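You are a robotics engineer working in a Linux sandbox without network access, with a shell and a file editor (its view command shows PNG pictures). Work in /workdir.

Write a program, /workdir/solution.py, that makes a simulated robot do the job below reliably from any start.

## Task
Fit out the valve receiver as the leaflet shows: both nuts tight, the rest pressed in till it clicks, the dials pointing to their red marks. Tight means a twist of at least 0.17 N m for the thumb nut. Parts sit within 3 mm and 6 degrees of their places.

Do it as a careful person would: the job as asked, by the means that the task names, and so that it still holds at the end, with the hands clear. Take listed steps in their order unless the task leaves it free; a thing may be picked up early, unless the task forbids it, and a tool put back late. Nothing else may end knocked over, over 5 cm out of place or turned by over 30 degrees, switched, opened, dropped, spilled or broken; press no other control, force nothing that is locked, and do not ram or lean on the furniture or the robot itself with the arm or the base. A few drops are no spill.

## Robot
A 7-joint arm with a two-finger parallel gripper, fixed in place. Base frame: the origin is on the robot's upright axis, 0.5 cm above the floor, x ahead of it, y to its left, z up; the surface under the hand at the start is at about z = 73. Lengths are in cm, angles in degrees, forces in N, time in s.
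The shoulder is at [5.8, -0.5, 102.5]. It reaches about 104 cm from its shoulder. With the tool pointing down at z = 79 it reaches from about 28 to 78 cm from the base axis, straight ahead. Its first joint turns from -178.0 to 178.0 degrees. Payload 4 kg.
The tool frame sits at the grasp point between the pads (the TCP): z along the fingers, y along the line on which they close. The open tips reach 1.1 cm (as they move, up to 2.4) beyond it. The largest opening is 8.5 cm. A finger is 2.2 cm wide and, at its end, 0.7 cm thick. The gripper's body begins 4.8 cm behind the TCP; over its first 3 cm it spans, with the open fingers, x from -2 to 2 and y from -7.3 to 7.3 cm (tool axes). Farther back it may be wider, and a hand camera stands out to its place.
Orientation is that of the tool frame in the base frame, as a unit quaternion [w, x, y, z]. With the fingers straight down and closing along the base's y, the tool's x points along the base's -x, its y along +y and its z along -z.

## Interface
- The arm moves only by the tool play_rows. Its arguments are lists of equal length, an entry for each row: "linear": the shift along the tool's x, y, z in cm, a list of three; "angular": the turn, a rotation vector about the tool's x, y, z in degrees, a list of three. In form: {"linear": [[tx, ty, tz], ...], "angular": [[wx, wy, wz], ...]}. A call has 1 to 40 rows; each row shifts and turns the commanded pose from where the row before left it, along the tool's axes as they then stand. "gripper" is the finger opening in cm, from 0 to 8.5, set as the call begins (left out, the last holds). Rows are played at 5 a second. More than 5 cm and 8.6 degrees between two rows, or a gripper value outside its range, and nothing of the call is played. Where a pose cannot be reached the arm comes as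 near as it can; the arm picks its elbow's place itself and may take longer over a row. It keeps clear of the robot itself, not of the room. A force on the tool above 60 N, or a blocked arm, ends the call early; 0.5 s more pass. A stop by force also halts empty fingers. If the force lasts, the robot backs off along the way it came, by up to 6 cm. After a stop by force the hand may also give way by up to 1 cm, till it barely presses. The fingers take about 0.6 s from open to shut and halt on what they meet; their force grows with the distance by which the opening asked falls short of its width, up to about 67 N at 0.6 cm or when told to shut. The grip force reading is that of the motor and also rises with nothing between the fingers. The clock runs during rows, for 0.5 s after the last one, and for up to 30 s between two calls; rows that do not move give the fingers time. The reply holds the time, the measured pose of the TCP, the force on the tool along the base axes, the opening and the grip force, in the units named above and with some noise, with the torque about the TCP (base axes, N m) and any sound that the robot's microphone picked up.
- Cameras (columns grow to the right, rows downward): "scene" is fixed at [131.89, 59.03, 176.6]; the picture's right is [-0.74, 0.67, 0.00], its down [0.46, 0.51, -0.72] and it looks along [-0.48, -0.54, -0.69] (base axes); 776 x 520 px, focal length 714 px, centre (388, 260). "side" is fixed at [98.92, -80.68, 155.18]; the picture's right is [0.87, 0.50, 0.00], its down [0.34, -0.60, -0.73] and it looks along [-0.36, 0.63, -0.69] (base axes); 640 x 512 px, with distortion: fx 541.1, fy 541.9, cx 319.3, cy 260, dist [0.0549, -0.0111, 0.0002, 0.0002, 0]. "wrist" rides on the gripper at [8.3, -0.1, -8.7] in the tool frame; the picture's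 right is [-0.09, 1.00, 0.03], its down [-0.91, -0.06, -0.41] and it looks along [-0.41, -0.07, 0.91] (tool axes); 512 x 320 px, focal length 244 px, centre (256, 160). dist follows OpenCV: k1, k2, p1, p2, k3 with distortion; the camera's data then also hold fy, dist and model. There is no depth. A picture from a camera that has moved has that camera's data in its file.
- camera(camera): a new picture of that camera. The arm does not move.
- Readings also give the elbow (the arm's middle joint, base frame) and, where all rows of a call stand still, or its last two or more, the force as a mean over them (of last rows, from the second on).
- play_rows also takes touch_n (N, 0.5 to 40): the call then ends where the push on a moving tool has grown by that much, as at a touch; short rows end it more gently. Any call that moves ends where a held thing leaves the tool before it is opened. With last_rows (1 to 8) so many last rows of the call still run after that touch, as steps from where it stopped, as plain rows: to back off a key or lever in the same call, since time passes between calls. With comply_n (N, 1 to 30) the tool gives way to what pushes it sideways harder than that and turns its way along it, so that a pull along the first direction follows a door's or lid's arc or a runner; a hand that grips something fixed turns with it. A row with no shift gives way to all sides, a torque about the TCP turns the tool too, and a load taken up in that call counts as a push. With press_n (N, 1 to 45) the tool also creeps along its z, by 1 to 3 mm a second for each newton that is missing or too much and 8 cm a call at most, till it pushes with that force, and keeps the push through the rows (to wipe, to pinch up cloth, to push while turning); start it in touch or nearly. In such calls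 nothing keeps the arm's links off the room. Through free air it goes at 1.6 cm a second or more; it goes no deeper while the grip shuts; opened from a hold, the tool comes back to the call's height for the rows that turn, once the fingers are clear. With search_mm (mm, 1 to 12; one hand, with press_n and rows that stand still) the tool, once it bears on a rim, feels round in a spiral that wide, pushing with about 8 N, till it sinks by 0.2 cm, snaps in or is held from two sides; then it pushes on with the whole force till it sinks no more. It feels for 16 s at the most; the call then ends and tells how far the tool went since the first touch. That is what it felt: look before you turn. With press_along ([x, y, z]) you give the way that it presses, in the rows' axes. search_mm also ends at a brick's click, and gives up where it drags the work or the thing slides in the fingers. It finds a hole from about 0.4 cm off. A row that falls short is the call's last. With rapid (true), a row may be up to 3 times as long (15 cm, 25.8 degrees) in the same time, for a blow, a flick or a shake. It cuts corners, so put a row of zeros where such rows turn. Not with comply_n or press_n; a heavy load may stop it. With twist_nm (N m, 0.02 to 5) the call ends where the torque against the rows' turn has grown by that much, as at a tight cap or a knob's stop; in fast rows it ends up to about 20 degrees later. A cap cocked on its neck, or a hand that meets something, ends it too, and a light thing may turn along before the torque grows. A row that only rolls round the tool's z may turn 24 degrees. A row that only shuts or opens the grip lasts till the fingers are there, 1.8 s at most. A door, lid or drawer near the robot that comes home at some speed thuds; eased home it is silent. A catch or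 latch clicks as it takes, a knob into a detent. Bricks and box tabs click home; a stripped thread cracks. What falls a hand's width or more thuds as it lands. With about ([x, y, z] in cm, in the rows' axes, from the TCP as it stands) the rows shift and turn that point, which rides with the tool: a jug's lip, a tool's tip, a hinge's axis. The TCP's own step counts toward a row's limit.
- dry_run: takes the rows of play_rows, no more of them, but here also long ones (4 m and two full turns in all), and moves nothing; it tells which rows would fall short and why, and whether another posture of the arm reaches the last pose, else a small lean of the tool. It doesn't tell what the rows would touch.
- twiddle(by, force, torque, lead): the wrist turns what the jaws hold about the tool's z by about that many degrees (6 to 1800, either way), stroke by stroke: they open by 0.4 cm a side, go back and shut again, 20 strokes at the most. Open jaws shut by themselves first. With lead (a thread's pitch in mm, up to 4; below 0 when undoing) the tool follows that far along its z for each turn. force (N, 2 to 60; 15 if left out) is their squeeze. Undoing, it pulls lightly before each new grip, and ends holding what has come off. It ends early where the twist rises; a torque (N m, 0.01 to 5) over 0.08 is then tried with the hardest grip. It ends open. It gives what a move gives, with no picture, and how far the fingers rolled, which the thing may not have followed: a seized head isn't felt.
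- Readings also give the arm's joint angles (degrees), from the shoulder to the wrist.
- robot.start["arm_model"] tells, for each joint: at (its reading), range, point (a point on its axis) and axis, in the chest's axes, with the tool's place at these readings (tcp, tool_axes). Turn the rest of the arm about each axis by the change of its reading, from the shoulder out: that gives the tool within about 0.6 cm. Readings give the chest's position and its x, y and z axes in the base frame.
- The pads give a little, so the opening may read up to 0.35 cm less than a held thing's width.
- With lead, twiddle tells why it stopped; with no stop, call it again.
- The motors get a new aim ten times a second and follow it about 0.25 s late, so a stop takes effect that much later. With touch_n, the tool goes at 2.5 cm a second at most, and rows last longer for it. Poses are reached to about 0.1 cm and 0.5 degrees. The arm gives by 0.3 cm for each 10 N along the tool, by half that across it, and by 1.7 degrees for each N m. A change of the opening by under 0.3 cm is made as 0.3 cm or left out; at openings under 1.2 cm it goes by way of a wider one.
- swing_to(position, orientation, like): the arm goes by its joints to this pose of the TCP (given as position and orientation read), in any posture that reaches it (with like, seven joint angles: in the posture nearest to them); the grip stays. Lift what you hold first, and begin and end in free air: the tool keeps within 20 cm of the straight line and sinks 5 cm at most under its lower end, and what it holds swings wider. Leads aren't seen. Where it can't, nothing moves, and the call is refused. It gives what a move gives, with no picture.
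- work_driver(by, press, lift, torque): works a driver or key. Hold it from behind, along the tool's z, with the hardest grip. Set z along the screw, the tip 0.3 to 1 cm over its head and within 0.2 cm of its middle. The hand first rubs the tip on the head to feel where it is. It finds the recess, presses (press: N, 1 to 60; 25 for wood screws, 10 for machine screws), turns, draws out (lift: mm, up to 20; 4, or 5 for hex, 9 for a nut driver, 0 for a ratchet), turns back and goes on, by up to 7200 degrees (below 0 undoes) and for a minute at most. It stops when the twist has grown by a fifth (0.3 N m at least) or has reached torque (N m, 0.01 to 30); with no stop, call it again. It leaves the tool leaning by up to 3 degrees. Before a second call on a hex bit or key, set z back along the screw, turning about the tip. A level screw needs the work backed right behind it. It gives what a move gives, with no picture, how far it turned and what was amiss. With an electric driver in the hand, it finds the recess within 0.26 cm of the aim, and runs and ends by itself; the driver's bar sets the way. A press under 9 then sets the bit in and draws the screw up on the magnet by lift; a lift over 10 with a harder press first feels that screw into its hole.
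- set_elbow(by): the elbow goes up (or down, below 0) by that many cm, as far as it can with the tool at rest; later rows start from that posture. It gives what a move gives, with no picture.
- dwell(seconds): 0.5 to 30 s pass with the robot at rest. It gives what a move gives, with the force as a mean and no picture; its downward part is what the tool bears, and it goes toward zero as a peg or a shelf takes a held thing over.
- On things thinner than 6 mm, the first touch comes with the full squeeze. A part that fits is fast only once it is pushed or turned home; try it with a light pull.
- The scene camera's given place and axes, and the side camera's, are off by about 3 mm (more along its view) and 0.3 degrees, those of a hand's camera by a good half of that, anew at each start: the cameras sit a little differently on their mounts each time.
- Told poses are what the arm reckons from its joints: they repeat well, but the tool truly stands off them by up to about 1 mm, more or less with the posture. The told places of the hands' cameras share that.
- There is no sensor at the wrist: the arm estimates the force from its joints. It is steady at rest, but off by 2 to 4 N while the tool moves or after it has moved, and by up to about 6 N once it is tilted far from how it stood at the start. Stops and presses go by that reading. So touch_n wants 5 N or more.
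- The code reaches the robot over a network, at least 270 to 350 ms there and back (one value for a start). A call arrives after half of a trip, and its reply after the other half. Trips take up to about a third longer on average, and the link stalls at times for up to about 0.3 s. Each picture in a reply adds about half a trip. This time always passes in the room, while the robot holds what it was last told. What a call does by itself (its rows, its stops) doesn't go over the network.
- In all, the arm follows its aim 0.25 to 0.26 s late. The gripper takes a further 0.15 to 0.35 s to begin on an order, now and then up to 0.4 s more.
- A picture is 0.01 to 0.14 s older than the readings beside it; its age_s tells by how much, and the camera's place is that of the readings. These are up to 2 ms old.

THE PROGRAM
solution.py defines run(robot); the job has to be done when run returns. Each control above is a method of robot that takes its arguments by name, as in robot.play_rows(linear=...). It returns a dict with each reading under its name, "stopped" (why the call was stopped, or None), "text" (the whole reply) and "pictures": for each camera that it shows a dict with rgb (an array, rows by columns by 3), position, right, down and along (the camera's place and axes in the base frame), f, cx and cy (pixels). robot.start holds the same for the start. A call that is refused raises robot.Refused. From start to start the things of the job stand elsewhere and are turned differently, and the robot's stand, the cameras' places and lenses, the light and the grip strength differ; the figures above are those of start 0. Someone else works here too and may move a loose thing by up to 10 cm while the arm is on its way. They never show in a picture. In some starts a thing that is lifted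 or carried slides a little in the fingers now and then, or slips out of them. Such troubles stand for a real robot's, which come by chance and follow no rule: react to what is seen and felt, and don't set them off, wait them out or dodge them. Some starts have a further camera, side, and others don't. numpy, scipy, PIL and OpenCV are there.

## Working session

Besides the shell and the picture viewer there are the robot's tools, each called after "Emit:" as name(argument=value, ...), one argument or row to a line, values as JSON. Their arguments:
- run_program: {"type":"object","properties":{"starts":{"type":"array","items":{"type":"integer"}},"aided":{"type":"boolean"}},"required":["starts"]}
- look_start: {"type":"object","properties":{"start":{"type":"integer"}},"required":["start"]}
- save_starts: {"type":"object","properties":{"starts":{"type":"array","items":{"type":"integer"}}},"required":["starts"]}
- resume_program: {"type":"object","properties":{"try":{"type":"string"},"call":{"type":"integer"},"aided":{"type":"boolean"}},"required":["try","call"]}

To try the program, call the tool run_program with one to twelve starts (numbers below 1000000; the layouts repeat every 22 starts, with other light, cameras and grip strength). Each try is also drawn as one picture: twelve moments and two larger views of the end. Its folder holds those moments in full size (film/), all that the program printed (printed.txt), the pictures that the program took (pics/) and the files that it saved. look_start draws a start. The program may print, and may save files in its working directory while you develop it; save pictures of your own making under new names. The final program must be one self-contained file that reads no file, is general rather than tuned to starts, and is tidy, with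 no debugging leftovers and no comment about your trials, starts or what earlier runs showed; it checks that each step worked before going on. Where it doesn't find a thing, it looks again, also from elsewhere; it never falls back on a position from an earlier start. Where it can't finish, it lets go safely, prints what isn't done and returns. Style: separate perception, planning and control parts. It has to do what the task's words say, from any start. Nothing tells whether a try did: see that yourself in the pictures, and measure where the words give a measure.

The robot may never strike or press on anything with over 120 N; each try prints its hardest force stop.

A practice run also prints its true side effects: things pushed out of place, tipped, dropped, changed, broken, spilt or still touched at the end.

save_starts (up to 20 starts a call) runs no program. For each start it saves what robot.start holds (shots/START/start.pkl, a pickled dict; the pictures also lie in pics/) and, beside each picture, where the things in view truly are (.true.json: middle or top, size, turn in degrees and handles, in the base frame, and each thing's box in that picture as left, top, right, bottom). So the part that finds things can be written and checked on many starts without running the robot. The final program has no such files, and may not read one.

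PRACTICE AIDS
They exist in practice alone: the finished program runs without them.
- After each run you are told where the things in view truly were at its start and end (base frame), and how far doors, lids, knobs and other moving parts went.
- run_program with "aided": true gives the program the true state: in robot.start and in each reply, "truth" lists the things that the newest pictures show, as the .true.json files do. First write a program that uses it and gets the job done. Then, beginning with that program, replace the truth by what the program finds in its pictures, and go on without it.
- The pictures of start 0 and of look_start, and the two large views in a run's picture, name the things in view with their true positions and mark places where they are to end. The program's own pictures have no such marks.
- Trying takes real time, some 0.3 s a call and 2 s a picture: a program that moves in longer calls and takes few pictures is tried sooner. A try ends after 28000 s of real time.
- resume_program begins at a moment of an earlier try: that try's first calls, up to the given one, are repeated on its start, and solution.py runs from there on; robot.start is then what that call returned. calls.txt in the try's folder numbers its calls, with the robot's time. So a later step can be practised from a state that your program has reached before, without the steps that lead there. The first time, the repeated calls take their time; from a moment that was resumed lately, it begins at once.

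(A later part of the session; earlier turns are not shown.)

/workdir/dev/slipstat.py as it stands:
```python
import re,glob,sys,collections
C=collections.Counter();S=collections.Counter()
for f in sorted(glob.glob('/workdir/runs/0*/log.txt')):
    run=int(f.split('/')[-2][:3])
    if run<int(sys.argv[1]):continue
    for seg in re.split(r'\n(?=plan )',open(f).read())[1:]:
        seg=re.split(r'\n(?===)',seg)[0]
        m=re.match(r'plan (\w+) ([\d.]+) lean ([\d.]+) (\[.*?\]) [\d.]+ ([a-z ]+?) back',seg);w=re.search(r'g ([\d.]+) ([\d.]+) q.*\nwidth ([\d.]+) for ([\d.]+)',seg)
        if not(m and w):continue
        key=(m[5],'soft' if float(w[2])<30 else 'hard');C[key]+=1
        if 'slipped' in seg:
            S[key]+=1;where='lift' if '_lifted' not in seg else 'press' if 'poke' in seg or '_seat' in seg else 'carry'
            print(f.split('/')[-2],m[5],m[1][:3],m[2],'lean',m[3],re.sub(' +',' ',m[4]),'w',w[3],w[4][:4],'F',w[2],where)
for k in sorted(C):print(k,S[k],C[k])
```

Emit:
run_program(
  starts=[314,323,345,132017,22007,310,400,401,402,403,404,405],
  aided=true,
)

```text
start 314: the program crashed; ended at 902 s after 391 calls; force stops 0; side effects: wireless orange coil is still touched; picture: runs/038_start314/film.png
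truly, at the start (base frame, cm): receiver cabinet middle [45.2, 47.0, 78.2], turned 136.0 degrees; iron transformer middle [20.8, 61.7, 76.8], turned 150.0 degrees; red valve middle [58.1, 31.4, 78.9], turned 36.0 degrees; gold valve middle [61.0, 10.2, 75.6], turned -165.0 degrees; silver valve middle [52.4, 27.0, 78.9], turned -129.0 degrees; green tuning coil middle [65.1, 24.2, 78.4], turned 138.0 degrees; orange tuning coil middle [70.2, 18.9, 74.8], turned -131.0 degrees; plug-in condenser middle [52.9, 22.3, 75.5], turned -9.0 degrees; plug-in condenser middle [74.1, 32.3, 74.9], turned 124.0 degrees; tuning dial middle [34.8, 61.6, 75.8], turned 150.0 degrees; tuning dial middle [16.0, 76.9, 75.1], turned -150.0 degrees; pilot light middle [62.2, 35.4, 76.6], turned 130.0 degrees; thumb nut middle [29.8, 44.6, 75.6], turned 116.0 degrees; thumb nut middle [27.9, 60.5, 75.6], turned -149.0 degrees; loudspeaker horn middle [23.8, 52.9, 80.1], turned -132.0 degrees; receiver leaflet middle [28.3, 27.3, 87.3], turned 138.0 degrees
truly, at the end (base frame, cm): receiver cabinet middle [45.3, 47.0, 78.2], turned 136.0 degrees; iron transformer middle [20.8, 61.8, 76.8], turned 150.0 degrees; red valve middle [58.1, 31.4, 78.9], turned 36.0 degrees; gold valve middle [61.0, 10.2, 75.6], turned -165.0 degrees; silver valve middle [52.5, 27.0, 78.9], turned -129.0 degrees; green tuning coil middle [65.1, 24.2, 78.4], turned 138.0 degrees; orange tuning coil middle [51.9, 38.3, 83.2], turned 136.0 degrees; plug-in condenser middle [43.1, 48.4, 81.9], turned 136.0 degrees; plug-in condenser middle [46.8, 44.8, 81.9], turned 136.0 degrees; tuning dial middle [34.9, 61.6, 75.8], turned 150.0 degrees; tuning dial middle [16.0, 76.9, 75.1], turned -150.0 degrees; pilot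 light middle [43.3, 54.6, 82.0], turned 127.0 degrees; thumb nut middle [29.9, 44.7, 75.6], turned 116.0 degrees; thumb nut middle [27.9, 60.5, 75.6], turned -149.0 degrees; loudspeaker horn middle [23.9, 52.9, 80.1], turned -132.0 degrees; teal project board middle [43.6, 43.9, 76.4], turned 138.0 degrees
Setback with the pilot light: it has moved.
Setback with the pilot light: it has moved.
Setback with the pilot light: it has moved.
Setback with the pilot light: it has moved.
Setback with the pilot light: it has moved.
CAPPED 13
Traceback (most recent call last):
  File "solution.py", line 2825, in run
    fitter.withdraw()
    ~~~~~~~~~~~~~~~^^
  File "solution.py", line 2811, in withdraw
    hand.release()
    ~~~~~~~~~~~~^^
  File "solution.py", line 2176, in release
    self.grip(stance.opening if stance else self.opening + 1)
    ~~~~~~~~~^^^^^^^^^^^^^^^^^^^^^^^^^^^^^^^^^^^^^^^^^^^^^^^^
  File "solution.py", line 2164, in grip
    self.play([STILL] * 2, gripper=np.clip(opening, 0, 8.5))
    ~~~~~~~~~^^^^^^^^^^^^^^^^^^^^^^^^^^^^^^^^^^^^^^^^^^^^^^^
  File "solution.py", line 2144, in play
    reply = self.robot.play_rows(linear=linear, angular=angular, **options)
  File "solution.py", line 2860, in call
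    raise Capped
<run_path>.Capped

start 323: the program ran to its end; ended at 758 s after 317 calls; force stops 0; side effects: none; picture: runs/038_start323/film.png
truly, at the start (base frame, cm): receiver cabinet middle [61.1, 28.8, 78.1], turned 21.0 degrees; iron transformer middle [38.0, 47.8, 76.6], turned -44.0 degrees; red valve middle [68.3, -2.4, 76.2], turned -160.0 degrees; gold valve middle [67.8, 4.3, 78.8], turned -51.0 degrees; silver valve middle [63.8, 7.6, 78.8], turned 43.0 degrees; green tuning coil middle [76.0, 4.5, 78.3], turned -53.0 degrees; orange tuning coil middle [71.5, 7.2, 75.4], turned -60.0 degrees; plug-in condenser middle [75.9, 10.1, 75.3], turned -73.0 degrees; plug-in condenser middle [79.3, 21.5, 74.6], turned -16.0 degrees; tuning dial middle [52.4, 45.3, 75.7], turned -176.0 degrees; tuning dial middle [37.3, 61.2, 75.0], turned -165.0 degrees; pilot light middle [83.6, 10.2, 75.4], turned 8.0 degrees; thumb nut middle [50.9, 50.5, 75.5], turned 27.0 degrees; thumb nut middle [46.5, 53.6, 75.5], turned -91.0 degrees; loudspeaker horn middle [39.4, 39.0, 80.0], turned -141.0 degrees; receiver leaflet middle [41.1, 11.9, 87.2], turned 130.0 degrees
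truly, at the end (base frame, cm): receiver cabinet middle [61.1, 28.9, 78.1], turned 21.0 degrees; iron transformer middle [38.0, 47.8, 76.6], turned -44.0 degrees; red valve middle [68.4, -2.4, 76.2], turned -160.0 degrees; gold valve middle [62.3, 51.4, 75.5], turned 49.0 degrees; silver valve middle [63.9, 7.6, 78.8], turned 43.0 degrees; green tuning coil middle [76.0, 4.5, 78.3], turned -53.0 degrees; orange tuning coil middle [50.4, 26.9, 82.9], turned 21.0 degrees; plug-in condenser middle [63.4, 30.4, 81.7], turned -159.0 degrees; plug-in condenser middle [58.5, 28.5, 81.7], turned 20.0 degrees; tuning dial middle [52.4, 45.3, 75.7], turned -176.0 degrees; tuning dial middle [37.3, 61.2, 75.0], turned -165.0 degrees; pilot light middle [68.8, 27.5, 81.9], turned -32.0 degrees; thumb nut middle [50.9, 50.5, 75.5], turned 27.0 degrees; thumb nut middle [46.6, 53.7, 75.5], turned -91.0 degrees; loudspeaker horn middle [39.5, 39.0, 80.0], turned -141.0 degrees; receiver leaflet middle [41.1, 11.9, 87.2], turned 130.0 degrees
Setback with the condenser: it slipped out of the fingers.
Setback with the orange coil: there is no way to take it.
Setback with the orange coil: there is no way to take it.

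start 345: the program crashed; ended at 908 s after 404 calls; force stops 0; side effects: none; picture: runs/038_start345/film.png
truly, at the start (base frame, cm): receiver cabinet middle [61.1, 28.9, 78.1], turned 21.0 degrees; iron transformer middle [37.9, 47.8, 76.6], turned -44.0 degrees; red valve middle [68.8, -2.0, 76.2], turned 131.0 degrees; gold valve middle [67.8, 4.3, 78.8], turned -51.0 degrees; silver valve middle [63.8, 7.6, 78.8], turned 43.0 degrees; green tuning coil middle [76.0, 4.5, 78.3], turned -53.0 degrees; orange tuning coil middle [70.6, 7.7, 75.4], turned -52.0 degrees; plug-in condenser middle [75.9, 10.1, 75.3], turned -73.0 degrees; plug-in condenser middle [79.8, 21.5, 74.6], turned -45.0 degrees; tuning dial middle [52.4, 45.3, 75.7], turned -176.0 degrees; tuning dial middle [37.3, 61.2, 75.0], turned -165.0 degrees; pilot light middle [83.5, 10.2, 75.4], turned 8.0 degrees; thumb nut middle [50.9, 50.5, 75.5], turned 27.0 degrees; thumb nut middle [46.5, 53.6, 75.5], turned -91.0 degrees; loudspeaker horn middle [39.4, 39.0, 80.0], turned -141.0 degrees; receiver leaflet middle [41.1, 11.9, 87.2], turned 130.0 degrees
truly, at the end (base frame, cm): receiver cabinet middle [61.1, 28.8, 78.1], turned 21.0 degrees; iron transformer middle [38.0, 47.8, 76.6], turned -44.0 degrees; red valve middle [68.8, -2.0, 76.2], turned 133.0 degrees; gold valve middle [67.8, 4.3, 78.8], turned -51.0 degrees; silver valve middle [63.8, 7.6, 78.8], turned 43.0 degrees; green tuning coil middle [76.0, 4.5, 78.3], turned -53.0 degrees; orange tuning coil middle [70.6, 7.7, 75.4], turned -51.0 degrees; plug-in condenser middle [58.5, 28.4, 81.7], turned 21.0 degrees; plug-in condenser middle [63.3, 30.3, 81.7], turned -160.0 degrees; tuning dial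 middle [52.4, 45.3, 75.7], turned -176.0 degrees; tuning dial middle [37.3, 61.2, 75.0], turned -165.0 degrees; pilot light middle [74.5, 34.6, 74.6], turned 17.0 degrees; thumb nut middle [50.9, 50.5, 75.5], turned 27.0 degrees; thumb nut middle [46.5, 53.6, 75.5], turned -91.0 degrees; loudspeaker horn middle [39.4, 39.0, 80.0], turned -141.0 degrees; purple t-shirt middle [18.9, 58.5, 77.3], its own corners (two of the hem, then the upper outer ends) [[24.6, 63.5, 74.1], [19.6, 59.0, 74.1], [10.0, 63.5, 74.1], [28.9, 56.3, 74.1]], the middle of its top edge [10.0, 54.0, 74.3], 21% lying open
Setback with the condenser: it slipped out of the fingers.
Setback with the pilot light: it slipped out of the fingers.
Setback with the pilot light: it slipped out of the fingers.
Setback with the pilot light: there is no way to take it.
CAPPED 12
Traceback (most recent call last):
  File "solution.py", line 2825, in run
    fitter.withdraw()
    ~~~~~~~~~~~~~~~^^
  File "solution.py", line 2812, in withdraw
    hand.move(hand.arm.raised(hand.tool, max(self.bench.table + 32 - hand.tool.t[2], 0)))
    ~~~~~~~~~^^^^^^^^^^^^^^^^^^^^^^^^^^^^^^^^^^^^^^^^^^^^^^^^^^^^^^^^^^^^^^^^^^^^^^^^^^^^
  File "solution.py", line 2154, in move
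    stopped = self.play(rows_between(self.tool, goal, step, angle), **options)
  File "solution.py", line 2144, in play
    reply = self.robot.play_rows(linear=linear, angular=angular, **options)
  File "solution.py", line 2860, in call
    raise Capped
<run_path>.Capped

start 132017: the program ran to its end; ended at 609 s after 281 calls; force stops 0; side effects: none; picture: runs/038_start132017/film.png
truly, at the start (base frame, cm): receiver cabinet middle [65.2, -23.4, 78.6], turned -173.0 degrees; iron transformer middle [48.0, 12.9, 77.1], turned 65.0 degrees; red valve middle [44.2, -55.2, 76.2], turned -48.0 degrees; gold valve middle [45.6, -43.8, 79.3], turned -95.0 degrees; silver valve middle [39.9, -45.0, 76.3], turned 87.0 degrees; green tuning coil middle [51.6, -49.4, 78.7], turned 85.0 degrees; orange tuning coil middle [39.3, -55.4, 75.1], turned -110.0 degrees; plug-in condenser middle [62.2, -51.3, 75.8], turned 178.0 degrees; plug-in condenser middle [56.5, -41.9, 75.8], turned 97.0 degrees; tuning dial middle [68.1, -8.4, 75.8], turned 56.0 degrees; tuning dial middle [62.3, 15.2, 75.4], turned -142.0 degrees; pilot light middle [57.5, -57.4, 75.1], turned -58.0 degrees; thumb nut middle [60.3, -9.5, 76.0], turned -95.0 degrees; thumb nut middle [58.6, 1.3, 76.0], turned -29.0 degrees; loudspeaker horn middle [49.5, 0.7, 80.5], turned 175.0 degrees; receiver leaflet middle [31.8, -18.3, 87.7], turned 85.0 degrees
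truly, at the end (base frame, cm): receiver cabinet middle [65.4, -23.7, 78.6], turned -174.0 degrees; iron transformer middle [48.0, 12.9, 77.1], turned 65.0 degrees; red valve middle [44.5, -55.2, 76.2], turned -5.0 degrees; gold valve middle [45.6, -43.8, 79.3], turned -95.0 degrees; silver valve middle [39.9, -45.0, 76.3], turned 86.0 degrees; green tuning coil middle [51.6, -49.4, 78.7], turned 85.0 degrees; orange tuning coil middle [76.5, -24.4, 82.8], turned 6.0 degrees; plug-in condenser middle [68.2, -24.0, 82.0], turned 6.0 degrees; plug-in condenser middle [63.1, -24.6, 82.3], turned 6.0 degrees; tuning dial middle [68.2, -8.4, 75.8], turned 56.0 degrees; tuning dial middle [62.3, 15.2, 75.4], turned -142.0 degrees; pilot light middle [58.5, -20.4, 82.6], turned -58.0 degrees; thumb nut middle [60.4, -9.6, 76.0], turned -95.0 degrees; thumb nut middle [58.7, 1.3, 76.0], turned -29.0 degrees; loudspeaker horn middle [49.6, 0.7, 80.5], turned 175.0 degrees; teal project board middle [54.3, -20.4, 76.7], turned 85.0 degrees
Setback with the pilot light: it did not go home.

start 22007: the program crashed; ended at 904 s after 392 calls; force stops 0; side effects: none; picture: runs/038_start22007/film.png
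truly, at the start (base frame, cm): receiver cabinet middle [49.6, 18.9, 78.3], turned 39.0 degrees; iron transformer middle [65.9, -10.1, 76.8], turned 90.0 degrees; red valve middle [64.2, 37.7, 76.4], turned -55.0 degrees; gold valve middle [59.7, 40.5, 76.4], turned -4.0 degrees; silver valve middle [85.2, 51.5, 75.6], turned 161.0 degrees; green tuning coil middle [62.1, 51.4, 78.5], turned -89.0 degrees; orange tuning coil middle [49.4, 45.9, 75.2], turned 53.0 degrees; plug-in condenser middle [66.8, 58.0, 74.6], turned 14.0 degrees; plug-in condenser middle [63.8, 45.4, 75.4], turned -153.0 degrees; tuning dial middle [54.8, 1.4, 75.8], turned 138.0 degrees; tuning dial middle [53.6, -6.7, 75.8], turned 66.0 degrees; pilot light middle [48.3, 53.8, 74.7], turned 175.0 degrees; thumb nut middle [71.1, 14.5, 75.6], turned 137.0 degrees; thumb nut middle [76.8, -5.0, 74.8], turned -109.0 degrees; loudspeaker horn middle [63.5, -3.2, 77.9], turned -89.0 degrees; teal project board middle [62.5, 21.0, 76.4], turned -89.0 degrees
truly, at the end (base frame, cm): receiver cabinet middle [49.2, 18.9, 78.2], turned 40.0 degrees; iron transformer middle [65.9, -10.1, 76.8], turned 90.0 degrees; red valve middle [64.3, 37.7, 76.4], turned -55.0 degrees; gold valve middle [59.8, 40.6, 76.3], turned -2.0 degrees; silver valve middle [85.2, 51.5, 75.6], turned 161.0 degrees; green tuning coil middle [55.6, 45.9, 78.5], turned -90.0 degrees; orange tuning coil middle [44.3, 47.9, 74.7], turned 52.0 degrees; plug-in condenser middle [46.6, 17.6, 81.9], turned -140.0 degrees; plug-in condenser middle [50.7, 21.1, 82.1], turned -139.0 degrees; tuning dial middle [54.8, 1.5, 75.8], turned 138.0 degrees; tuning dial middle [53.6, -6.7, 75.8], turned 66.0 degrees; pilot light middle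 [53.2, 21.6, 81.0], turned -164.0 degrees; thumb nut middle [71.2, 14.5, 75.6], turned 137.0 degrees; thumb nut middle [76.8, -5.0, 74.8], turned -109.0 degrees; loudspeaker horn middle [63.5, -3.2, 77.9], turned -89.0 degrees; teal project board middle [62.5, 21.0, 76.4], turned -89.0 degrees
Setback with the condenser: there is no way to take it.
Setback with the condenser: there is no way to take it.
Setback with the condenser: it did not go home.
Setback with the pilot light: it slipped out of the fingers.
Setback with the pilot light: it did not go home.
CAPPED 12
Traceback (most recent call last):
  File "solution.py", line 2825, in run
    fitter.withdraw()
    ~~~~~~~~~~~~~~~^^
  File "solution.py", line 2812, in withdraw
    hand.move(hand.arm.raised(hand.tool, max(self.bench.table + 32 - hand.tool.t[2], 0)))
    ~~~~~~~~~^^^^^^^^^^^^^^^^^^^^^^^^^^^^^^^^^^^^^^^^^^^^^^^^^^^^^^^^^^^^^^^^^^^^^^^^^^^^
  File "solution.py", line 2154, in move
    stopped = self.play(rows_between(self.tool, goal, step, angle), **options)
  File "solution.py", line 2144, in play
    reply = self.robot.play_rows(linear=linear, angular=angular, **options)
  File "solution.py", line 2860, in call
    raise Capped
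<run_path>.Capped

start 310: the program crashed; ended at 900 s after 404 calls; force stops 0; side effects: wireless pilot on the floor; picture: runs/038_start310/film.png
truly, at the start (base frame, cm): receiver cabinet middle [70.9, -8.3, 77.7], turned -15.0 degrees; iron transformer middle [41.9, 23.5, 75.7], turned 174.0 degrees; red valve middle [53.6, -46.5, 75.0], turned -46.0 degrees; gold valve middle [46.1, -56.5, 75.0], turned -21.0 degrees; silver valve middle [48.9, -27.4, 78.5], turned 90.0 degrees; green tuning coil middle [55.8, -39.2, 78.0], turned 90.0 degrees; orange tuning coil middle [60.2, -28.8, 75.5], turned 173.0 degrees; plug-in condenser middle [60.4, -37.4, 74.9], turned 125.0 degrees; plug-in condenser middle [62.5, 26.7, 74.9], turned 29.0 degrees; tuning dial middle [66.8, 10.9, 75.2], turned -75.0 degrees; tuning dial middle [62.5, 21.7, 75.2], turned 46.0 degrees; pilot light middle [59.1, -44.5, 74.1], turned 101.0 degrees; thumb nut middle [58.9, 8.7, 75.1], turned -81.0 degrees; thumb nut middle [66.5, -35.9, 75.1], turned -92.0 degrees; loudspeaker horn middle [51.0, 6.3, 77.4], turned 1.0 degrees; receiver leaflet middle [33.1, -8.4, 86.7], turned 90.0 degrees
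truly, at the end (base frame, cm): receiver cabinet middle [71.0, -8.3, 77.6], turned -14.0 degrees; iron transformer middle [41.9, 23.5, 75.7], turned 174.0 degrees; red valve middle [54.0, -46.7, 75.0], turned -47.0 degrees; gold valve middle [46.3, -61.6, 75.0], turned -22.0 degrees; silver valve middle [48.9, -27.4, 78.5], turned 90.0 degrees; green tuning coil middle [55.8, -39.2, 78.0], turned 90.0 degrees; orange tuning coil middle [60.2, -28.8, 75.5], turned 173.0 degrees; plug-in condenser middle [68.6, -7.0, 81.6], turned 166.0 degrees; plug-in condenser middle [73.9, -8.4, 81.4], turned 165.0 degrees; tuning dial middle [66.8, 10.9, 75.2], turned -75.0 degrees; tuning dial middle [62.5, 21.7, 75.2], turned 46.0 degrees; pilot light middle [86.5, -65.3, 0.6], turned -23.0 degrees; thumb nut middle [58.9, 8.7, 75.1], turned -81.0 degrees; thumb nut middle [66.5, -35.9, 75.1], turned -92.0 degrees; loudspeaker horn middle [51.0, 6.3, 77.4], turned 1.0 degrees
Setback with the pilot light: it slipped out of the fingers.
Setback with the pilot light: it slipped out of the fingers.
Setback with the pilot light: it is nowhere to be seen.
CAPPED 12
Traceback (most recent call last):
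  File "solution.py", line 2825, in run
    fitter.withdraw()
    ~~~~~~~~~~~~~~~^^
  File "solution.py", line 2812, in withdraw
    hand.move(hand.arm.raised(hand.tool, max(self.bench.table + 32 - hand.tool.t[2], 0)))
    ~~~~~~~~~^^^^^^^^^^^^^^^^^^^^^^^^^^^^^^^^^^^^^^^^^^^^^^^^^^^^^^^^^^^^^^^^^^^^^^^^^^^^
  File "solution.py", line 2154, in move
    stopped = self.play(rows_between(self.tool, goal, step, angle), **options)
  File "solution.py", line 2144, in play
    reply = self.robot.play_rows(linear=linear, angular=angular, **options)
  File "solution.py", line 2860, in call
    raise Capped
<run_path>.Capped

start 400: the program ran to its end; ended at 783 s after 342 calls; force stops 0; side effects: none; picture: runs/038_start400/film.png
truly, at the start (base frame, cm): receiver cabinet middle [62.6, 41.1, 78.6], turned -174.0 degrees; iron transformer middle [26.9, 53.7, 77.2], turned 25.0 degrees; red valve middle [61.2, 2.6, 76.3], turned -27.0 degrees; gold valve middle [90.2, 6.5, 76.0], turned -158.0 degrees; silver valve middle [58.0, 16.4, 79.3], turned 129.0 degrees; green tuning coil middle [70.1, 11.8, 78.8], turned -51.0 degrees; orange tuning coil middle [68.2, 22.3, 76.9], turned 17.0 degrees; plug-in condenser middle [72.1, 26.2, 75.8], turned -33.0 degrees; plug-in condenser middle [73.7, 5.4, 75.1], turned 41.0 degrees; tuning dial middle [47.7, 52.0, 76.2], turned -57.0 degrees; tuning dial middle [34.0, 68.5, 75.5], turned 94.0 degrees; pilot light middle [77.1, 21.4, 75.7], turned 15.0 degrees; thumb nut middle [41.1, 47.4, 76.0], turned 128.0 degrees; thumb nut middle [19.8, 44.3, 75.3], turned 5.0 degrees; loudspeaker horn middle [37.7, 43.0, 78.3], turned 11.0 degrees; receiver leaflet middle [34.1, 20.4, 87.7], turned 129.0 degrees
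truly, at the end (base frame, cm): receiver cabinet middle [62.6, 41.2, 78.6], turned -174.0 degrees; iron transformer middle [26.9, 53.7, 77.2], turned 25.0 degrees; red valve middle [61.2, 2.6, 76.3], turned -27.0 degrees; gold valve middle [90.2, 6.5, 76.0], turned -158.0 degrees; silver valve middle [58.0, 16.4, 79.3], turned 129.0 degrees; green tuning coil middle [70.1, 11.8, 78.8], turned -51.0 degrees; orange tuning coil middle [73.7, 40.5, 83.1], turned -174.0 degrees; plug-in condenser middle [60.2, 40.4, 82.3], turned -174.0 degrees; plug-in condenser middle [65.4, 41.0, 82.1], turned -174.0 degrees; tuning dial middle [47.7, 52.0, 76.2], turned -57.0 degrees; tuning dial middle [34.0, 68.5, 75.5], turned 94.0 degrees; pilot light middle [55.7, 44.7, 82.5], turned -152.0 degrees; thumb nut middle [41.1, 47.4, 76.0], turned 128.0 degrees; thumb nut middle [19.8, 44.3, 75.3], turned 5.0 degrees; loudspeaker horn middle [37.7, 43.0, 78.3], turned 11.0 degrees; teal project board middle [51.7, 34.6, 76.8], turned 129.0 degrees
Setback with the orange coil: it slipped out of the fingers.

start 401: the program crashed; ended at 900 s after 375 calls; force stops 0; side effects: none; picture: runs/038_start401/film.png
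truly, at the start (base frame, cm): receiver cabinet middle [61.6, -32.4, 77.9], turned 15.0 degrees; iron transformer middle [55.0, -0.1, 76.4], turned 74.0 degrees; red valve middle [62.5, -57.1, 76.0], turned 55.0 degrees; gold valve middle [46.2, -52.2, 78.6], turned -91.0 degrees; silver valve middle [51.2, -46.3, 75.9], turned 137.0 degrees; green tuning coil middle [52.2, -57.9, 78.0], turned 84.0 degrees; orange tuning coil middle [55.0, -53.2, 75.1], turned -155.0 degrees; plug-in condenser middle [40.0, -60.9, 74.9], turned -66.0 degrees; plug-in condenser middle [71.4, -50.4, 74.3], turned 77.0 degrees; tuning dial middle [65.4, -10.1, 75.4], turned -65.0 degrees; tuning dial middle [63.1, 2.6, 75.4], turned 37.0 degrees; pilot light middle [61.1, -68.1, 74.4], turned -70.0 degrees; thumb nut middle [58.7, -11.0, 75.3], turned 18.0 degrees; thumb nut middle [58.5, -7.0, 75.3], turned 20.0 degrees; loudspeaker horn middle [50.5, -7.3, 79.8], turned 174.0 degrees; receiver leaflet middle [32.2, -27.9, 86.9], turned 84.0 degrees
truly, at the end (base frame, cm): receiver cabinet middle [61.6, -32.4, 77.9], turned 15.0 degrees; iron transformer middle [55.0, -0.1, 76.4], turned 74.0 degrees; red valve middle [62.5, -57.1, 76.0], turned 55.0 degrees; gold valve middle [46.2, -52.2, 78.6], turned -91.0 degrees; silver valve middle [51.2, -46.3, 75.9], turned 137.0 degrees; green tuning coil middle [52.2, -57.9, 78.0], turned 84.0 degrees; orange tuning coil middle [55.0, -53.2, 75.1], turned -155.0 degrees; plug-in condenser middle [72.7, 6.7, 74.3], turned -59.0 degrees; plug-in condenser middle [58.9, -32.5, 81.5], turned 15.0 degrees; tuning dial middle [65.4, -10.1, 75.4], turned -65.0 degrees; tuning dial middle [63.1, 2.6, 75.4], turned 37.0 degrees; pilot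 light middle [61.1, -68.1, 74.4], turned -70.0 degrees; thumb nut middle [58.7, -11.0, 75.3], turned 18.0 degrees; thumb nut middle [58.5, -7.0, 75.3], turned 20.0 degrees; loudspeaker horn middle [50.5, -7.3, 79.8], turned 174.0 degrees; purple t-shirt middle [49.8, 20.9, 77.0], its own corners (two of the hem, then the upper outer ends) [[57.4, 20.4, 73.8], [50.6, 20.8, 73.8], [47.0, 30.7, 73.8], [55.3, 12.2, 73.8]], the middle of its top edge [40.3, 24.0, 74.0], 21% lying open
Setback with the condenser: it has moved.
Setback with the condenser: the fingers did not get hold of it.
CAPPED 11
Traceback (most recent call last):
  File "solution.py", line 2825, in run
    fitter.withdraw()
    ~~~~~~~~~~~~~~~^^
  File "solution.py", line 2812, in withdraw
    hand.move(hand.arm.raised(hand.tool, max(self.bench.table + 32 - hand.tool.t[2], 0)))
    ~~~~~~~~~^^^^^^^^^^^^^^^^^^^^^^^^^^^^^^^^^^^^^^^^^^^^^^^^^^^^^^^^^^^^^^^^^^^^^^^^^^^^
  File "solution.py", line 2154, in move
    stopped = self.play(rows_between(self.tool, goal, step, angle), **options)
  File "solution.py", line 2144, in play
    reply = self.robot.play_rows(linear=linear, angular=angular, **options)
  File "solution.py", line 2860, in call
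    raise Capped
<run_path>.Capped

start 402: the program ran to its end; ended at 700 s after 317 calls; force stops 0; side effects: none; picture: runs/038_start402/film.png
truly, at the start (base frame, cm): receiver cabinet middle [45.2, 47.0, 78.2], turned 136.0 degrees; iron transformer middle [20.8, 61.7, 76.8], turned 150.0 degrees; red valve middle [58.1, 31.4, 78.9], turned 36.0 degrees; gold valve middle [60.6, 10.8, 75.6], turned -163.0 degrees; silver valve middle [52.4, 27.0, 78.9], turned -129.0 degrees; green tuning coil middle [65.1, 24.2, 78.4], turned 138.0 degrees; orange tuning coil middle [69.8, 19.1, 75.0], turned -131.0 degrees; plug-in condenser middle [52.9, 22.2, 75.5], turned -10.0 degrees; plug-in condenser middle [74.2, 32.3, 74.9], turned 126.0 degrees; tuning dial middle [34.8, 61.6, 75.8], turned 150.0 degrees; tuning dial middle [15.9, 76.9, 75.1], turned -150.0 degrees; pilot light middle [62.1, 35.4, 76.6], turned 130.0 degrees; thumb nut middle [29.8, 44.6, 75.6], turned 116.0 degrees; thumb nut middle [27.9, 60.5, 75.6], turned -149.0 degrees; loudspeaker horn middle [23.8, 52.9, 80.1], turned -132.0 degrees; receiver leaflet middle [28.3, 27.3, 87.3], turned 138.0 degrees
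truly, at the end (base frame, cm): receiver cabinet middle [45.3, 47.1, 78.2], turned 136.0 degrees; iron transformer middle [20.8, 61.8, 76.8], turned 150.0 degrees; red valve middle [58.1, 31.5, 78.9], turned 36.0 degrees; gold valve middle [60.6, 10.8, 75.6], turned -163.0 degrees; silver valve middle [52.4, 27.0, 78.9], turned -129.0 degrees; green tuning coil middle [65.1, 24.3, 78.4], turned 138.0 degrees; orange tuning coil middle [51.8, 38.3, 83.1], turned 136.0 degrees; plug-in condenser middle [43.0, 48.5, 81.9], turned 136.0 degrees; plug-in condenser middle [46.8, 44.9, 81.9], turned -43.0 degrees; tuning dial middle [34.8, 61.7, 75.8], turned 150.0 degrees; tuning dial middle [15.9, 76.9, 75.1], turned -150.0 degrees; pilot light middle [43.3, 54.6, 82.0], turned 91.0 degrees; thumb nut middle [29.9, 44.7, 75.6], turned 116.0 degrees; thumb nut middle [27.9, 60.5, 75.6], turned -149.0 degrees; loudspeaker horn middle [23.9, 52.9, 80.1], turned -132.0 degrees; teal project board middle [43.5, 44.0, 76.4], turned 138.0 degrees

start 403: the program ran to its end; ended at 687 s after 311 calls; force stops 0; side effects: none; picture: runs/038_start403/film.png
truly, at the start (base frame, cm): receiver cabinet middle [49.6, 18.9, 78.3], turned 39.0 degrees; iron transformer middle [65.9, -10.1, 76.8], turned 90.0 degrees; red valve middle [64.3, 38.2, 76.4], turned -54.0 degrees; gold valve middle [59.7, 41.0, 76.3], turned 0.0 degrees; silver valve middle [82.5, 51.3, 75.6], turned 163.0 degrees; green tuning coil middle [62.2, 51.4, 78.5], turned -89.0 degrees; orange tuning coil middle [49.5, 45.9, 75.2], turned 53.0 degrees; plug-in condenser middle [66.8, 58.0, 74.6], turned 14.0 degrees; plug-in condenser middle [63.8, 45.4, 75.4], turned -153.0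 degrees; tuning dial middle [54.8, 1.4, 75.8], turned 138.0 degrees; tuning dial middle [53.6, -6.8, 75.8], turned 66.0 degrees; pilot light middle [46.3, 54.4, 74.7], turned -2.0 degrees; thumb nut middle [71.1, 14.5, 75.6], turned 137.0 degrees; thumb nut middle [76.8, -5.0, 74.8], turned -109.0 degrees; loudspeaker horn middle [63.5, -3.2, 77.9], turned -89.0 degrees
truly, at the end (base frame, cm): receiver cabinet middle [49.5, 18.9, 78.3], turned 39.0 degrees; iron transformer middle [65.9, -10.1, 76.8], turned 90.0 degrees; red valve middle [64.3, 38.2, 76.4], turned -54.0 degrees; gold valve middle [59.7, 41.0, 76.4], turned 0.0 degrees; silver valve middle [82.5, 51.3, 75.6], turned 163.0 degrees; green tuning coil middle [59.8, 51.5, 76.6], turned -90.0 degrees; orange tuning coil middle [39.4, 13.4, 82.9], turned -141.0 degrees; plug-in condenser middle [46.9, 17.6, 81.9], turned -141.0 degrees; plug-in condenser middle [51.1, 21.0, 82.1], turned -141.0 degrees; tuning dial middle [54.8, 1.4, 75.8], turned 138.0 degrees; tuning dial middle [53.6, -6.7, 75.8], turned 66.0 degrees; pilot light middle [57.4, 19.9, 82.6], turned -136.0 degrees; thumb nut middle [71.1, 14.5, 75.6], turned 137.0 degrees; thumb nut middle [76.8, -5.0, 74.8], turned -109.0 degrees; loudspeaker horn middle [63.5, -3.2, 77.9], turned -89.0 degrees; teal project board middle [62.5, 20.9, 76.4], turned -89.0 degrees
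Setback with the condenser: there is no way to take it.
Setback with the condenser: it slipped out of the fingers.
Setback with the pilot light: it slipped out of the fingers.

start 404: the program ran to its end; ended at 597 s after 270 calls; force stops 0; side effects: none; picture: runs/038_start404/film.png
truly, at the start (base frame, cm): receiver cabinet middle [67.6, 12.4, 78.6], turned 88.0 degrees; iron transformer middle [58.7, 42.4, 77.0], turned -83.0 degrees; red valve middle [51.5, -23.5, 76.1], turned -73.0 degrees; gold valve middle [50.3, -12.7, 75.8], turned 134.0 degrees; silver valve middle [75.3, -16.7, 76.5], turned 53.0 degrees; green tuning coil middle [65.4, -19.1, 78.8], turned 91.0 degrees; orange tuning coil middle [77.8, -24.0, 75.4], turned 94.0 degrees; plug-in condenser middle [65.7, -13.7, 75.6], turned 99.0 degrees; plug-in condenser middle [60.3, -10.5, 75.6], turned 148.0 degrees; tuning dial middle [71.5, 32.6, 76.0], turned -118.0 degrees; tuning dial middle [70.7, 45.0, 76.0], turned -170.0 degrees; pilot light middle [68.1, -20.4, 75.7], turned 180.0 degrees; thumb nut middle [54.1, 18.2, 75.8], turned 80.0 degrees; thumb nut middle [46.9, 41.1, 75.0], turned -8.0 degrees; loudspeaker horn middle [57.0, 33.8, 80.6], turned -179.0 degrees; receiver leaflet middle [42.1, 11.5, 87.4], turned 91.0 degrees
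truly, at the end (base frame, cm): receiver cabinet middle [67.7, 12.4, 78.6], turned 88.0 degrees; iron transformer middle [58.7, 42.4, 77.0], turned -83.0 degrees; red valve middle [51.5, -23.5, 76.1], turned -73.0 degrees; gold valve middle [50.3, -12.7, 75.8], turned 134.0 degrees; silver valve middle [75.4, -16.7, 76.5], turned 53.0 degrees; green tuning coil middle [65.4, -19.1, 78.8], turned 91.0 degrees; orange tuning coil middle [65.4, 1.0, 83.7], turned 89.0 degrees; plug-in condenser middle [67.2, 15.1, 82.4], turned 88.0 degrees; plug-in condenser middle [67.0, 9.6, 82.4], turned 89.0 degrees; tuning dial middle [71.5, 32.6, 76.0], turned -118.0 degrees; tuning dial middle [70.7, 45.0, 76.0], turned -170.0 degrees; pilot light middle [72.2, 19.4, 82.6], turned -71.0 degrees; thumb nut middle [54.1, 18.2, 75.8], turned 80.0 degrees; thumb nut middle [46.9, 41.1, 75.0], turned -8.0 degrees; loudspeaker horn middle [57.0, 33.8, 80.6], turned -179.0 degrees; teal project board middle [64.7, 12.0, 76.6], turned 91.0 degrees

start 405: the program ran to its end; ended at 752 s after 337 calls; force stops 0; side effects: none; picture: runs/038_start405/film.png
truly, at the start (base frame, cm): receiver cabinet middle [58.3, 42.6, 77.3], turned 31.0 degrees; iron transformer middle [33.4, 56.0, 75.8], turned -51.0 degrees; red valve middle [92.3, 22.0, 74.6], turned -175.0 degrees; gold valve middle [64.2, 10.5, 78.1], turned 128.0 degrees; silver valve middle [57.5, 10.7, 75.3], turned -137.0 degrees; green tuning coil middle [72.8, 10.6, 77.5], turned 128.0 degrees; orange tuning coil middle [60.4, 5.7, 74.2], turned 92.0 degrees; plug-in condenser middle [68.9, 20.2, 74.4], turned 31.0 degrees; plug-in condenser middle [78.3, 7.9, 74.1], turned 124.0 degrees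; tuning dial middle [45.5, 56.2, 74.8], turned -162.0 degrees; tuning dial middle [35.7, 67.4, 74.4], turned -138.0 degrees; pilot light middle [65.7, -2.6, 73.7], turned -155.0 degrees; thumb nut middle [39.3, 53.2, 74.6], turned -151.0 degrees; thumb nut middle [29.7, 61.7, 73.8], turned 165.0 degrees; loudspeaker horn middle [35.0, 47.1, 79.3], turned -142.0 degrees; receiver leaflet middle [36.1, 20.6, 86.2], turned 128.0 degrees
truly, at the end (base frame, cm): receiver cabinet middle [59.0, 42.9, 77.3], turned 36.0 degrees; iron transformer middle [33.5, 56.0, 75.8], turned -51.0 degrees; red valve middle [92.3, 22.0, 74.6], turned -175.0 degrees; gold valve middle [64.3, 10.5, 78.1], turned 128.0 degrees; silver valve middle [57.4, 10.8, 75.2], turned -138.0 degrees; green tuning coil middle [72.8, 10.6, 77.5], turned 128.0 degrees; orange tuning coil middle [48.8, 37.8, 82.4], turned -143.0 degrees; plug-in condenser middle [60.9, 45.0, 81.1], turned -144.0 degrees; plug-in condenser middle [56.5, 41.7, 81.1], turned -143.0 degrees; tuning dial middle [45.5, 56.2, 74.8], turned -162.0 degrees; tuning dial middle [35.6, 67.4, 74.4], turned -138.0 degrees; pilot light middle [67.2, 43.6, 81.2], turned 158.0 degrees; thumb nut middle [39.3, 53.2, 74.6], turned -151.0 degrees; thumb nut middle [29.7, 61.7, 73.8], turned 165.0 degrees; loudspeaker horn middle [35.0, 47.1, 79.3], turned -142.0 degrees; receiver leaflet middle [36.1, 20.5, 86.2], turned 128.0 degrees
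Setback with the pilot light: it did not go home.
```

```bash
cd /workdir; python dev/slipstat.py 38; for s in 314 310 345 22007 401; do echo "--- $s"; grep "^plan\|^laying\|^TROUBLE\|CLICK\|^seating\|^width" runs/038_start$s/log.txt | sed 's/  */ /g; s/ back 0.0//; s/arrived True//' | cut -c1-110 | awk '{printf "%s%s", ($1=="plan"?"\n":" | "), $0}'; echo; done
```

```text
038_start22007 pilot light dir 2.7 lean 47.0 [-0.75 -0. 1.84] w 1.47 1.6 F 16.3 press
038_start310 pilot light rel 6.8 lean 20.0 [-0.75 -0. 2.3 ] w 1.2 2.6 F 33.6 lift
038_start310 pilot light dir 5.1 lean 24.0 [0.75 0. 2.34] w 1.48 1.6 F 17.2 press
038_start323 condenser rel 7.0 lean 14.0 [-0.75 -0. 1.93] w 3.87 3.9 F 17.9 lift
038_start345 condenser dir 3.2 lean 46.0 [-0.75 -0. 2.3 ] w 2.64 2.6 F 18.9 carry
038_start345 pilot light rel 5.9 lean 14.0 [0.4 0. 1.98] w 3.48 3.5 F 18.6 carry
038_start345 pilot light rel 5.7 lean 14.0 [0. 0. 2.08] w 1.45 2.1 F 17.1 carry
038_start400 orange coil rel 7.4 lean 28.0 [0. 0. 0.61] w 5.9 6.0 F 17.3 carry
038_start403 green coil rel 6.8 lean 46.0 [-0.75 -0. 1.58] w 5.2 5.3 F 17.3 lift
038_start403 pilot light dir 2.1 lean 53.0 [-0.75 -0. 1.84] w 1.48 1.6 F 16.9 carry
('condenser', 'hard') 0 2
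('condenser', 'soft') 2 58
('gold valve', 'soft') 0 1
('green coil', 'soft') 1 2
('orange coil', 'hard') 0 2
('orange coil', 'soft') 1 13
('pilot light', 'hard') 1 3
('pilot light', 'soft') 5 18
--- 314

plan relay 4.5 lean 8.0 [-0.4 -0. 2.05] 4.4 condenser | width 2.58 for 2.6  | laying 0.3 [69.75 11.24 74.7 ] [ 0. -1. 0.]
plan direct 2.6 lean 44.0 [0.75 0. 2.05] 4.4 condenser | width 2.58 for 2.6  | seating 2.0 lean 45.0 | CLICK [-0.04 0.03 -0.1 ] [-0.76 0.63 0.17]
plan relay 4.6 lean 0.0 [-0.4 -0. 2.05] 3.5 condenser | width 2.58 for 2.6  | laying 0.0 [69.73 11.31 74.66] [ 0. -1. 0.]
plan direct 2.6 lean 44.0 [0.75 0. 2.05] 4.4 condenser | width 2.58 for 2.6  | seating 2.6 lean 46.0 | laying 0.3 [74.19 38.45 75.21] [ 0. -0.91 0.42]
plan relay 5.0 lean 25.0 [-0.75 -0. 2.05] 4.4 condenser | width 2.62 for 2.6  | laying 0.7 [74.1 38.33 74.65] [0. 1. 0.]
plan direct 3.1 lean 44.0 [0.75 0. 2.05] 4.4 condenser | width 2.58 for 2.6  | seating 2.5 lean 46.0 | CLICK [-0.02 0. -0.11] [-0.02 0.16 -0.12]
plan direct 0.1 lean 0.0 [0. 0. 1.55] 3.3 pilot light | TROUBLE it has moved
plan direct 0.2 lean 0.0 [0. 0. 1.55] 3.3 pilot light | TROUBLE it has moved
plan direct 0.3 lean 12.0 [0. 0. 1.55] 3.3 pilot light | TROUBLE it has moved
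plan direct 0.3 lean 12.0 [0. 0. 1.55] 3.3 pilot light | TROUBLE it has moved
plan direct 0.5 lean 12.0 [0. 0. 1.55] 3.3 pilot light | TROUBLE it has moved
plan direct 0.3 lean 12.0 [0. 0. 1.55] 3.3 pilot light | width 1.44 for 1.5  | seating 0.2 lean 12.0 | CLICK [ 0. -0. -0.] [0. 0. 0.]
plan relay 4.5 lean 0.0 [0. 0. 1.92] 5.8 orange coil | width 3.88 for 4.0  | laying 0.0 [72.93 14.32 74.76] [ 0. -1. 0.]
plan direct 2.9 lean 44.0 [0.75 0. 1.92] 5.8 orange coil | width 3.88 for 4.0  | seating 2.4 lean 47.0 | laying 0.6 [71.71 16.15 75.02] [ 0. -1. 0.]
--- 310

plan relay 6.2 lean 42.0 [-0.4 -0. 2.2] 5.5 condenser | width 3.72 for 3.7  | laying 0.5 [77.12 10. 74.04] [0. 1. 0.]
plan direct 2.3 lean 57.0 [-0.75 -0. 1.79] 4.6 condenser | width 2.72 for 2.8  | seating 1.3 lean 32.0 | CLICK [-0.01 -0.05 -0.15] [ 0.11 -0. 0.24]
plan direct 3.1 lean 44.0 [-0.75 -0. 2.29] 4.6 condenser | width 2.72 for 2.8  | seating 2.7 lean 45.0 | NO CLICK [ 0.02 -0. -0.94] [0.08 0. 0.18] | CLICK [-0.03 0.01 -0.12] [ 0.1 -0.13 0.11]
plan relay 6.8 lean 20.0 [-0.75 -0. 2.3 ] 3.5 pilot light | width 1.2 for 2.6  | TROUBLE it slipped out of the fingers
plan direct 5.1 lean 24.0 [0.75 0. 2.34] 2.5 pilot light | width 1.48 for 1.6  | seating 3.7 lean 64.0 | TROUBLE it slipped out of the fingers | TROUBLE it is nowhere to be seen
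--- 345

plan relay 5.9 lean 14.0 [-0.4 -0. 2.19] 5.6 condenser | width 2.52 for 3.8  | laying 0.7 [79.78 -8.63 74.57] [0. 1. 0.]
plan direct 2.3 lean 51.0 [-0.75 -0. 2.05] 4.4 condenser | width 2.61 for 2.6  | seating 1.5 lean 33.0 | CLICK [ 0.05 0.15 -0.55] [ 0.44 -0.22 0.44]
plan direct 3.2 lean 46.0 [-0.75 -0. 2.3 ] 4.4 condenser | width 2.64 for 2.6  | seating 2.9 lean 46.0 | TROUBLE it slipped out of the fingers
plan relay 4.9 lean 15.0 [-0.4 -0. 2.05] 4.4 condenser | width 2.61 for 2.6  | laying 0.9 [ 74.94 -12.83 74.25] [ 0. -1. 0.]
plan direct 2.5 lean 57.0 [-0.75 -0. 2.05] 4.4 condenser | width 2.61 for 2.6  | seating 2.0 lean 33.0 | CLICK [-0. -0.01 -0.15] [0.13 0.05 0.1 ]
plan relay 5.9 lean 14.0 [0.4 0. 1.98] 5.3 pilot light | width 3.48 for 3.5  | laying 0.2 [48.05 37.85 75.39] [0.75 0.66 0.03] | TROUBLE it slipped out of the fingers
plan relay 5.7 lean 14.0 [0. 0. 2.08] 3.9 pilot light | width 1.45 for 2.1  | laying 0.7 [48.11 37.9 75.35] [-0.46 0.89 0.03] | TROUBLE it slipped out of the fingers | TROUBLE there is no way to take it
--- 22007
 | TROUBLE there is no way to take it
plan relay 5.5 lean 15.0 [0.4 0. 2.05] 3.15 condenser | width 2.72 for 2.7  | laying 0.2 [42.98 37.61 74.64] [0. 1. 0.]
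plan direct 2.2 lean 57.0 [-0.75 -0. 1.8 ] 4.5 condenser | width 2.72 for 2.7  | seating 1.2 lean 32.0 | CLICK [-0.02 -0.03 -0.15] [-0.23 -0.29 0.13]
plan relay 6.8 lean 46.0 [-0.75 -0. 1.58] 7.1 green coil | width 5.18 for 5.3  | laying 0.6 [55.6 45.83 75.75] [-0. -0. 1.] | NO CLICK [0. 0. 0.] [0. 0. 0.] | TROUBLE there is no way to take it
plan relay 5.3 lean 42.0 [-0.75 -0. 2.01] 5.0 condenser | width 2.94 for 3.2  | seating 3.7 lean 49.0 | NO CLICK [ 0.14 0.12 -1.55] [-2.78 3.63 -0.05] | laying 0.7 [38.82 40.21 74.67] [0. 1. 0.] | TROUBLE it did not go home
plan direct 2.0 lean 57.0 [-0.75 -0. 1.8 ] 4.5 condenser | width 2.72 for 2.7  | seating 1.2 lean 32.0 | CLICK [-0. 0.01 -0.11] [ 0.28 -0.26 0. ]
plan direct 2.7 lean 47.0 [-0.75 -0. 1.84] 2.5 pilot light | width 1.47 for 1.6  | seating 1.5 lean 39.0 | NO CLICK [-0.36 -0.14 -1.72] [ 2.67 -2.13 -1.39] | laying 0.6 [38.68 39.82 75.05] [-0.39 -0.92 0.03] | TROUBLE it slipped out of the fingers | TROUBLE it did not go home
plan direct 2.1 lean 55.0 [-0.75 -0. 1.84] 3.4 pilot light | width 1.54 for 1.6  | seating 1.2 lean 32.0 | NO CLICK [ 0.02 -0.04 -1.35] [ 0.83 -2.82 -0.13]
plan direct 0.1 lean 0.0 [0. 0. 1.14] 3.4 pilot light | width 1.47 for 1.6  | seating 0.0 lean 2.0 | NO CLICK [ 0.18 -0.08 -0.28] [1.19 2.09 0.12]
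plan relay 5.0 lean 0.0 [0. 0. 1.85] 5.3 pilot light
--- 401

plan relay 4.7 lean 30.0 [-0.75 -0. 2.05] 4.4 condenser | width 2.59 for 2.6  | laying 0.3 [73.44 -6.06 74.3 ] [ 0. -1. 0.]
plan direct 3.1 lean 57.0 [-0.75 -0. 2.3 ] 4.4 condenser | width 2.59 for 2.6  | seating 2.2 lean 33.0 | CLICK [0. 0. 0.] [0. 0. 0.]
plan relay 4.7 lean 23.0 [0. 0. 2.05] 4.4 condenser | width 2.59 for 2.6  | laying 0.0 [73.45 -4.95 74.34] [0. 1. 0.]
plan relay 5.7 lean 0.0 [0. 0. 2.3] 4.5 condenser | width 2.62 for 2.7  | laying 0.2 [74.04 -5.53 74.99] [0. 1. 0.]
plan relay 4.3 lean 0.0 [0. 0. 2.3] 4.4 condenser | width 2.59 for 2.6  | laying 0.2 [73.56 -5.35 74.79] [0. 1. 0.]
plan direct 0.2 lean 7.0 [0. 0. 1.55] 3.1 condenser | TROUBLE it has moved
plan relay 5.3 lean 39.0 [-0.75 -0. 2.3 ] 4.4 condenser | width 0.0 for 2.6  | TROUBLE the fingers did not get hold of it
plan relay 5.8 lean 0.0 [0. 0. 2.55] 3.05 condenser | width 2.59 for 2.6  | laying 0.2 [74.08 -3.79 74.87] [0. 1. 0.]
plan relay 5.0 lean 0.0 [0. 0. 2.55] 4.4 condenser | width 2.59 for 2.6  | laying 0.0 [73.04 6. 74.92] [ 0. -1. 0.]
plan relay 4.8 lean 0.0 [0. 0. 2.55] 4.4 condenser | width 2.59 for 2.6  | laying 0.0 [72.74 7.55 74.97] [ 0. -1. 0.]
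plan relay 4.8 lean 0.0 [0. 0. 2.55] 4.4 condenser | width 2.59 for 2.6  | laying 0.1 [73.2 7.46 74.89] [ 0. -1. 0.]
plan relay 4.9 lean 0.0 [0. 0. 2.55] 4.4 condenser | width 2.59 for 2.6  | laying 0.5 [72.84 7.53 74.87] [0. 1. 0.]
plan relay 5.3 lean 0.0 [0. 0. 2.55] 4.4 condenser | width 2.59 for 2.6  | laying 0.4 [73.08 6.15 74.85] [0. 1. 0.]
plan relay 5.2 lean 0.0 [0. 0. 2.55] 4.4 condenser | width 2.59 for 2.6  | laying 0.3 [73.48 7.23 74.95] [0. 1. 0.]
plan relay 6.0 lean 0.0 [0. 0. 2.3] 4.5 condenser
```

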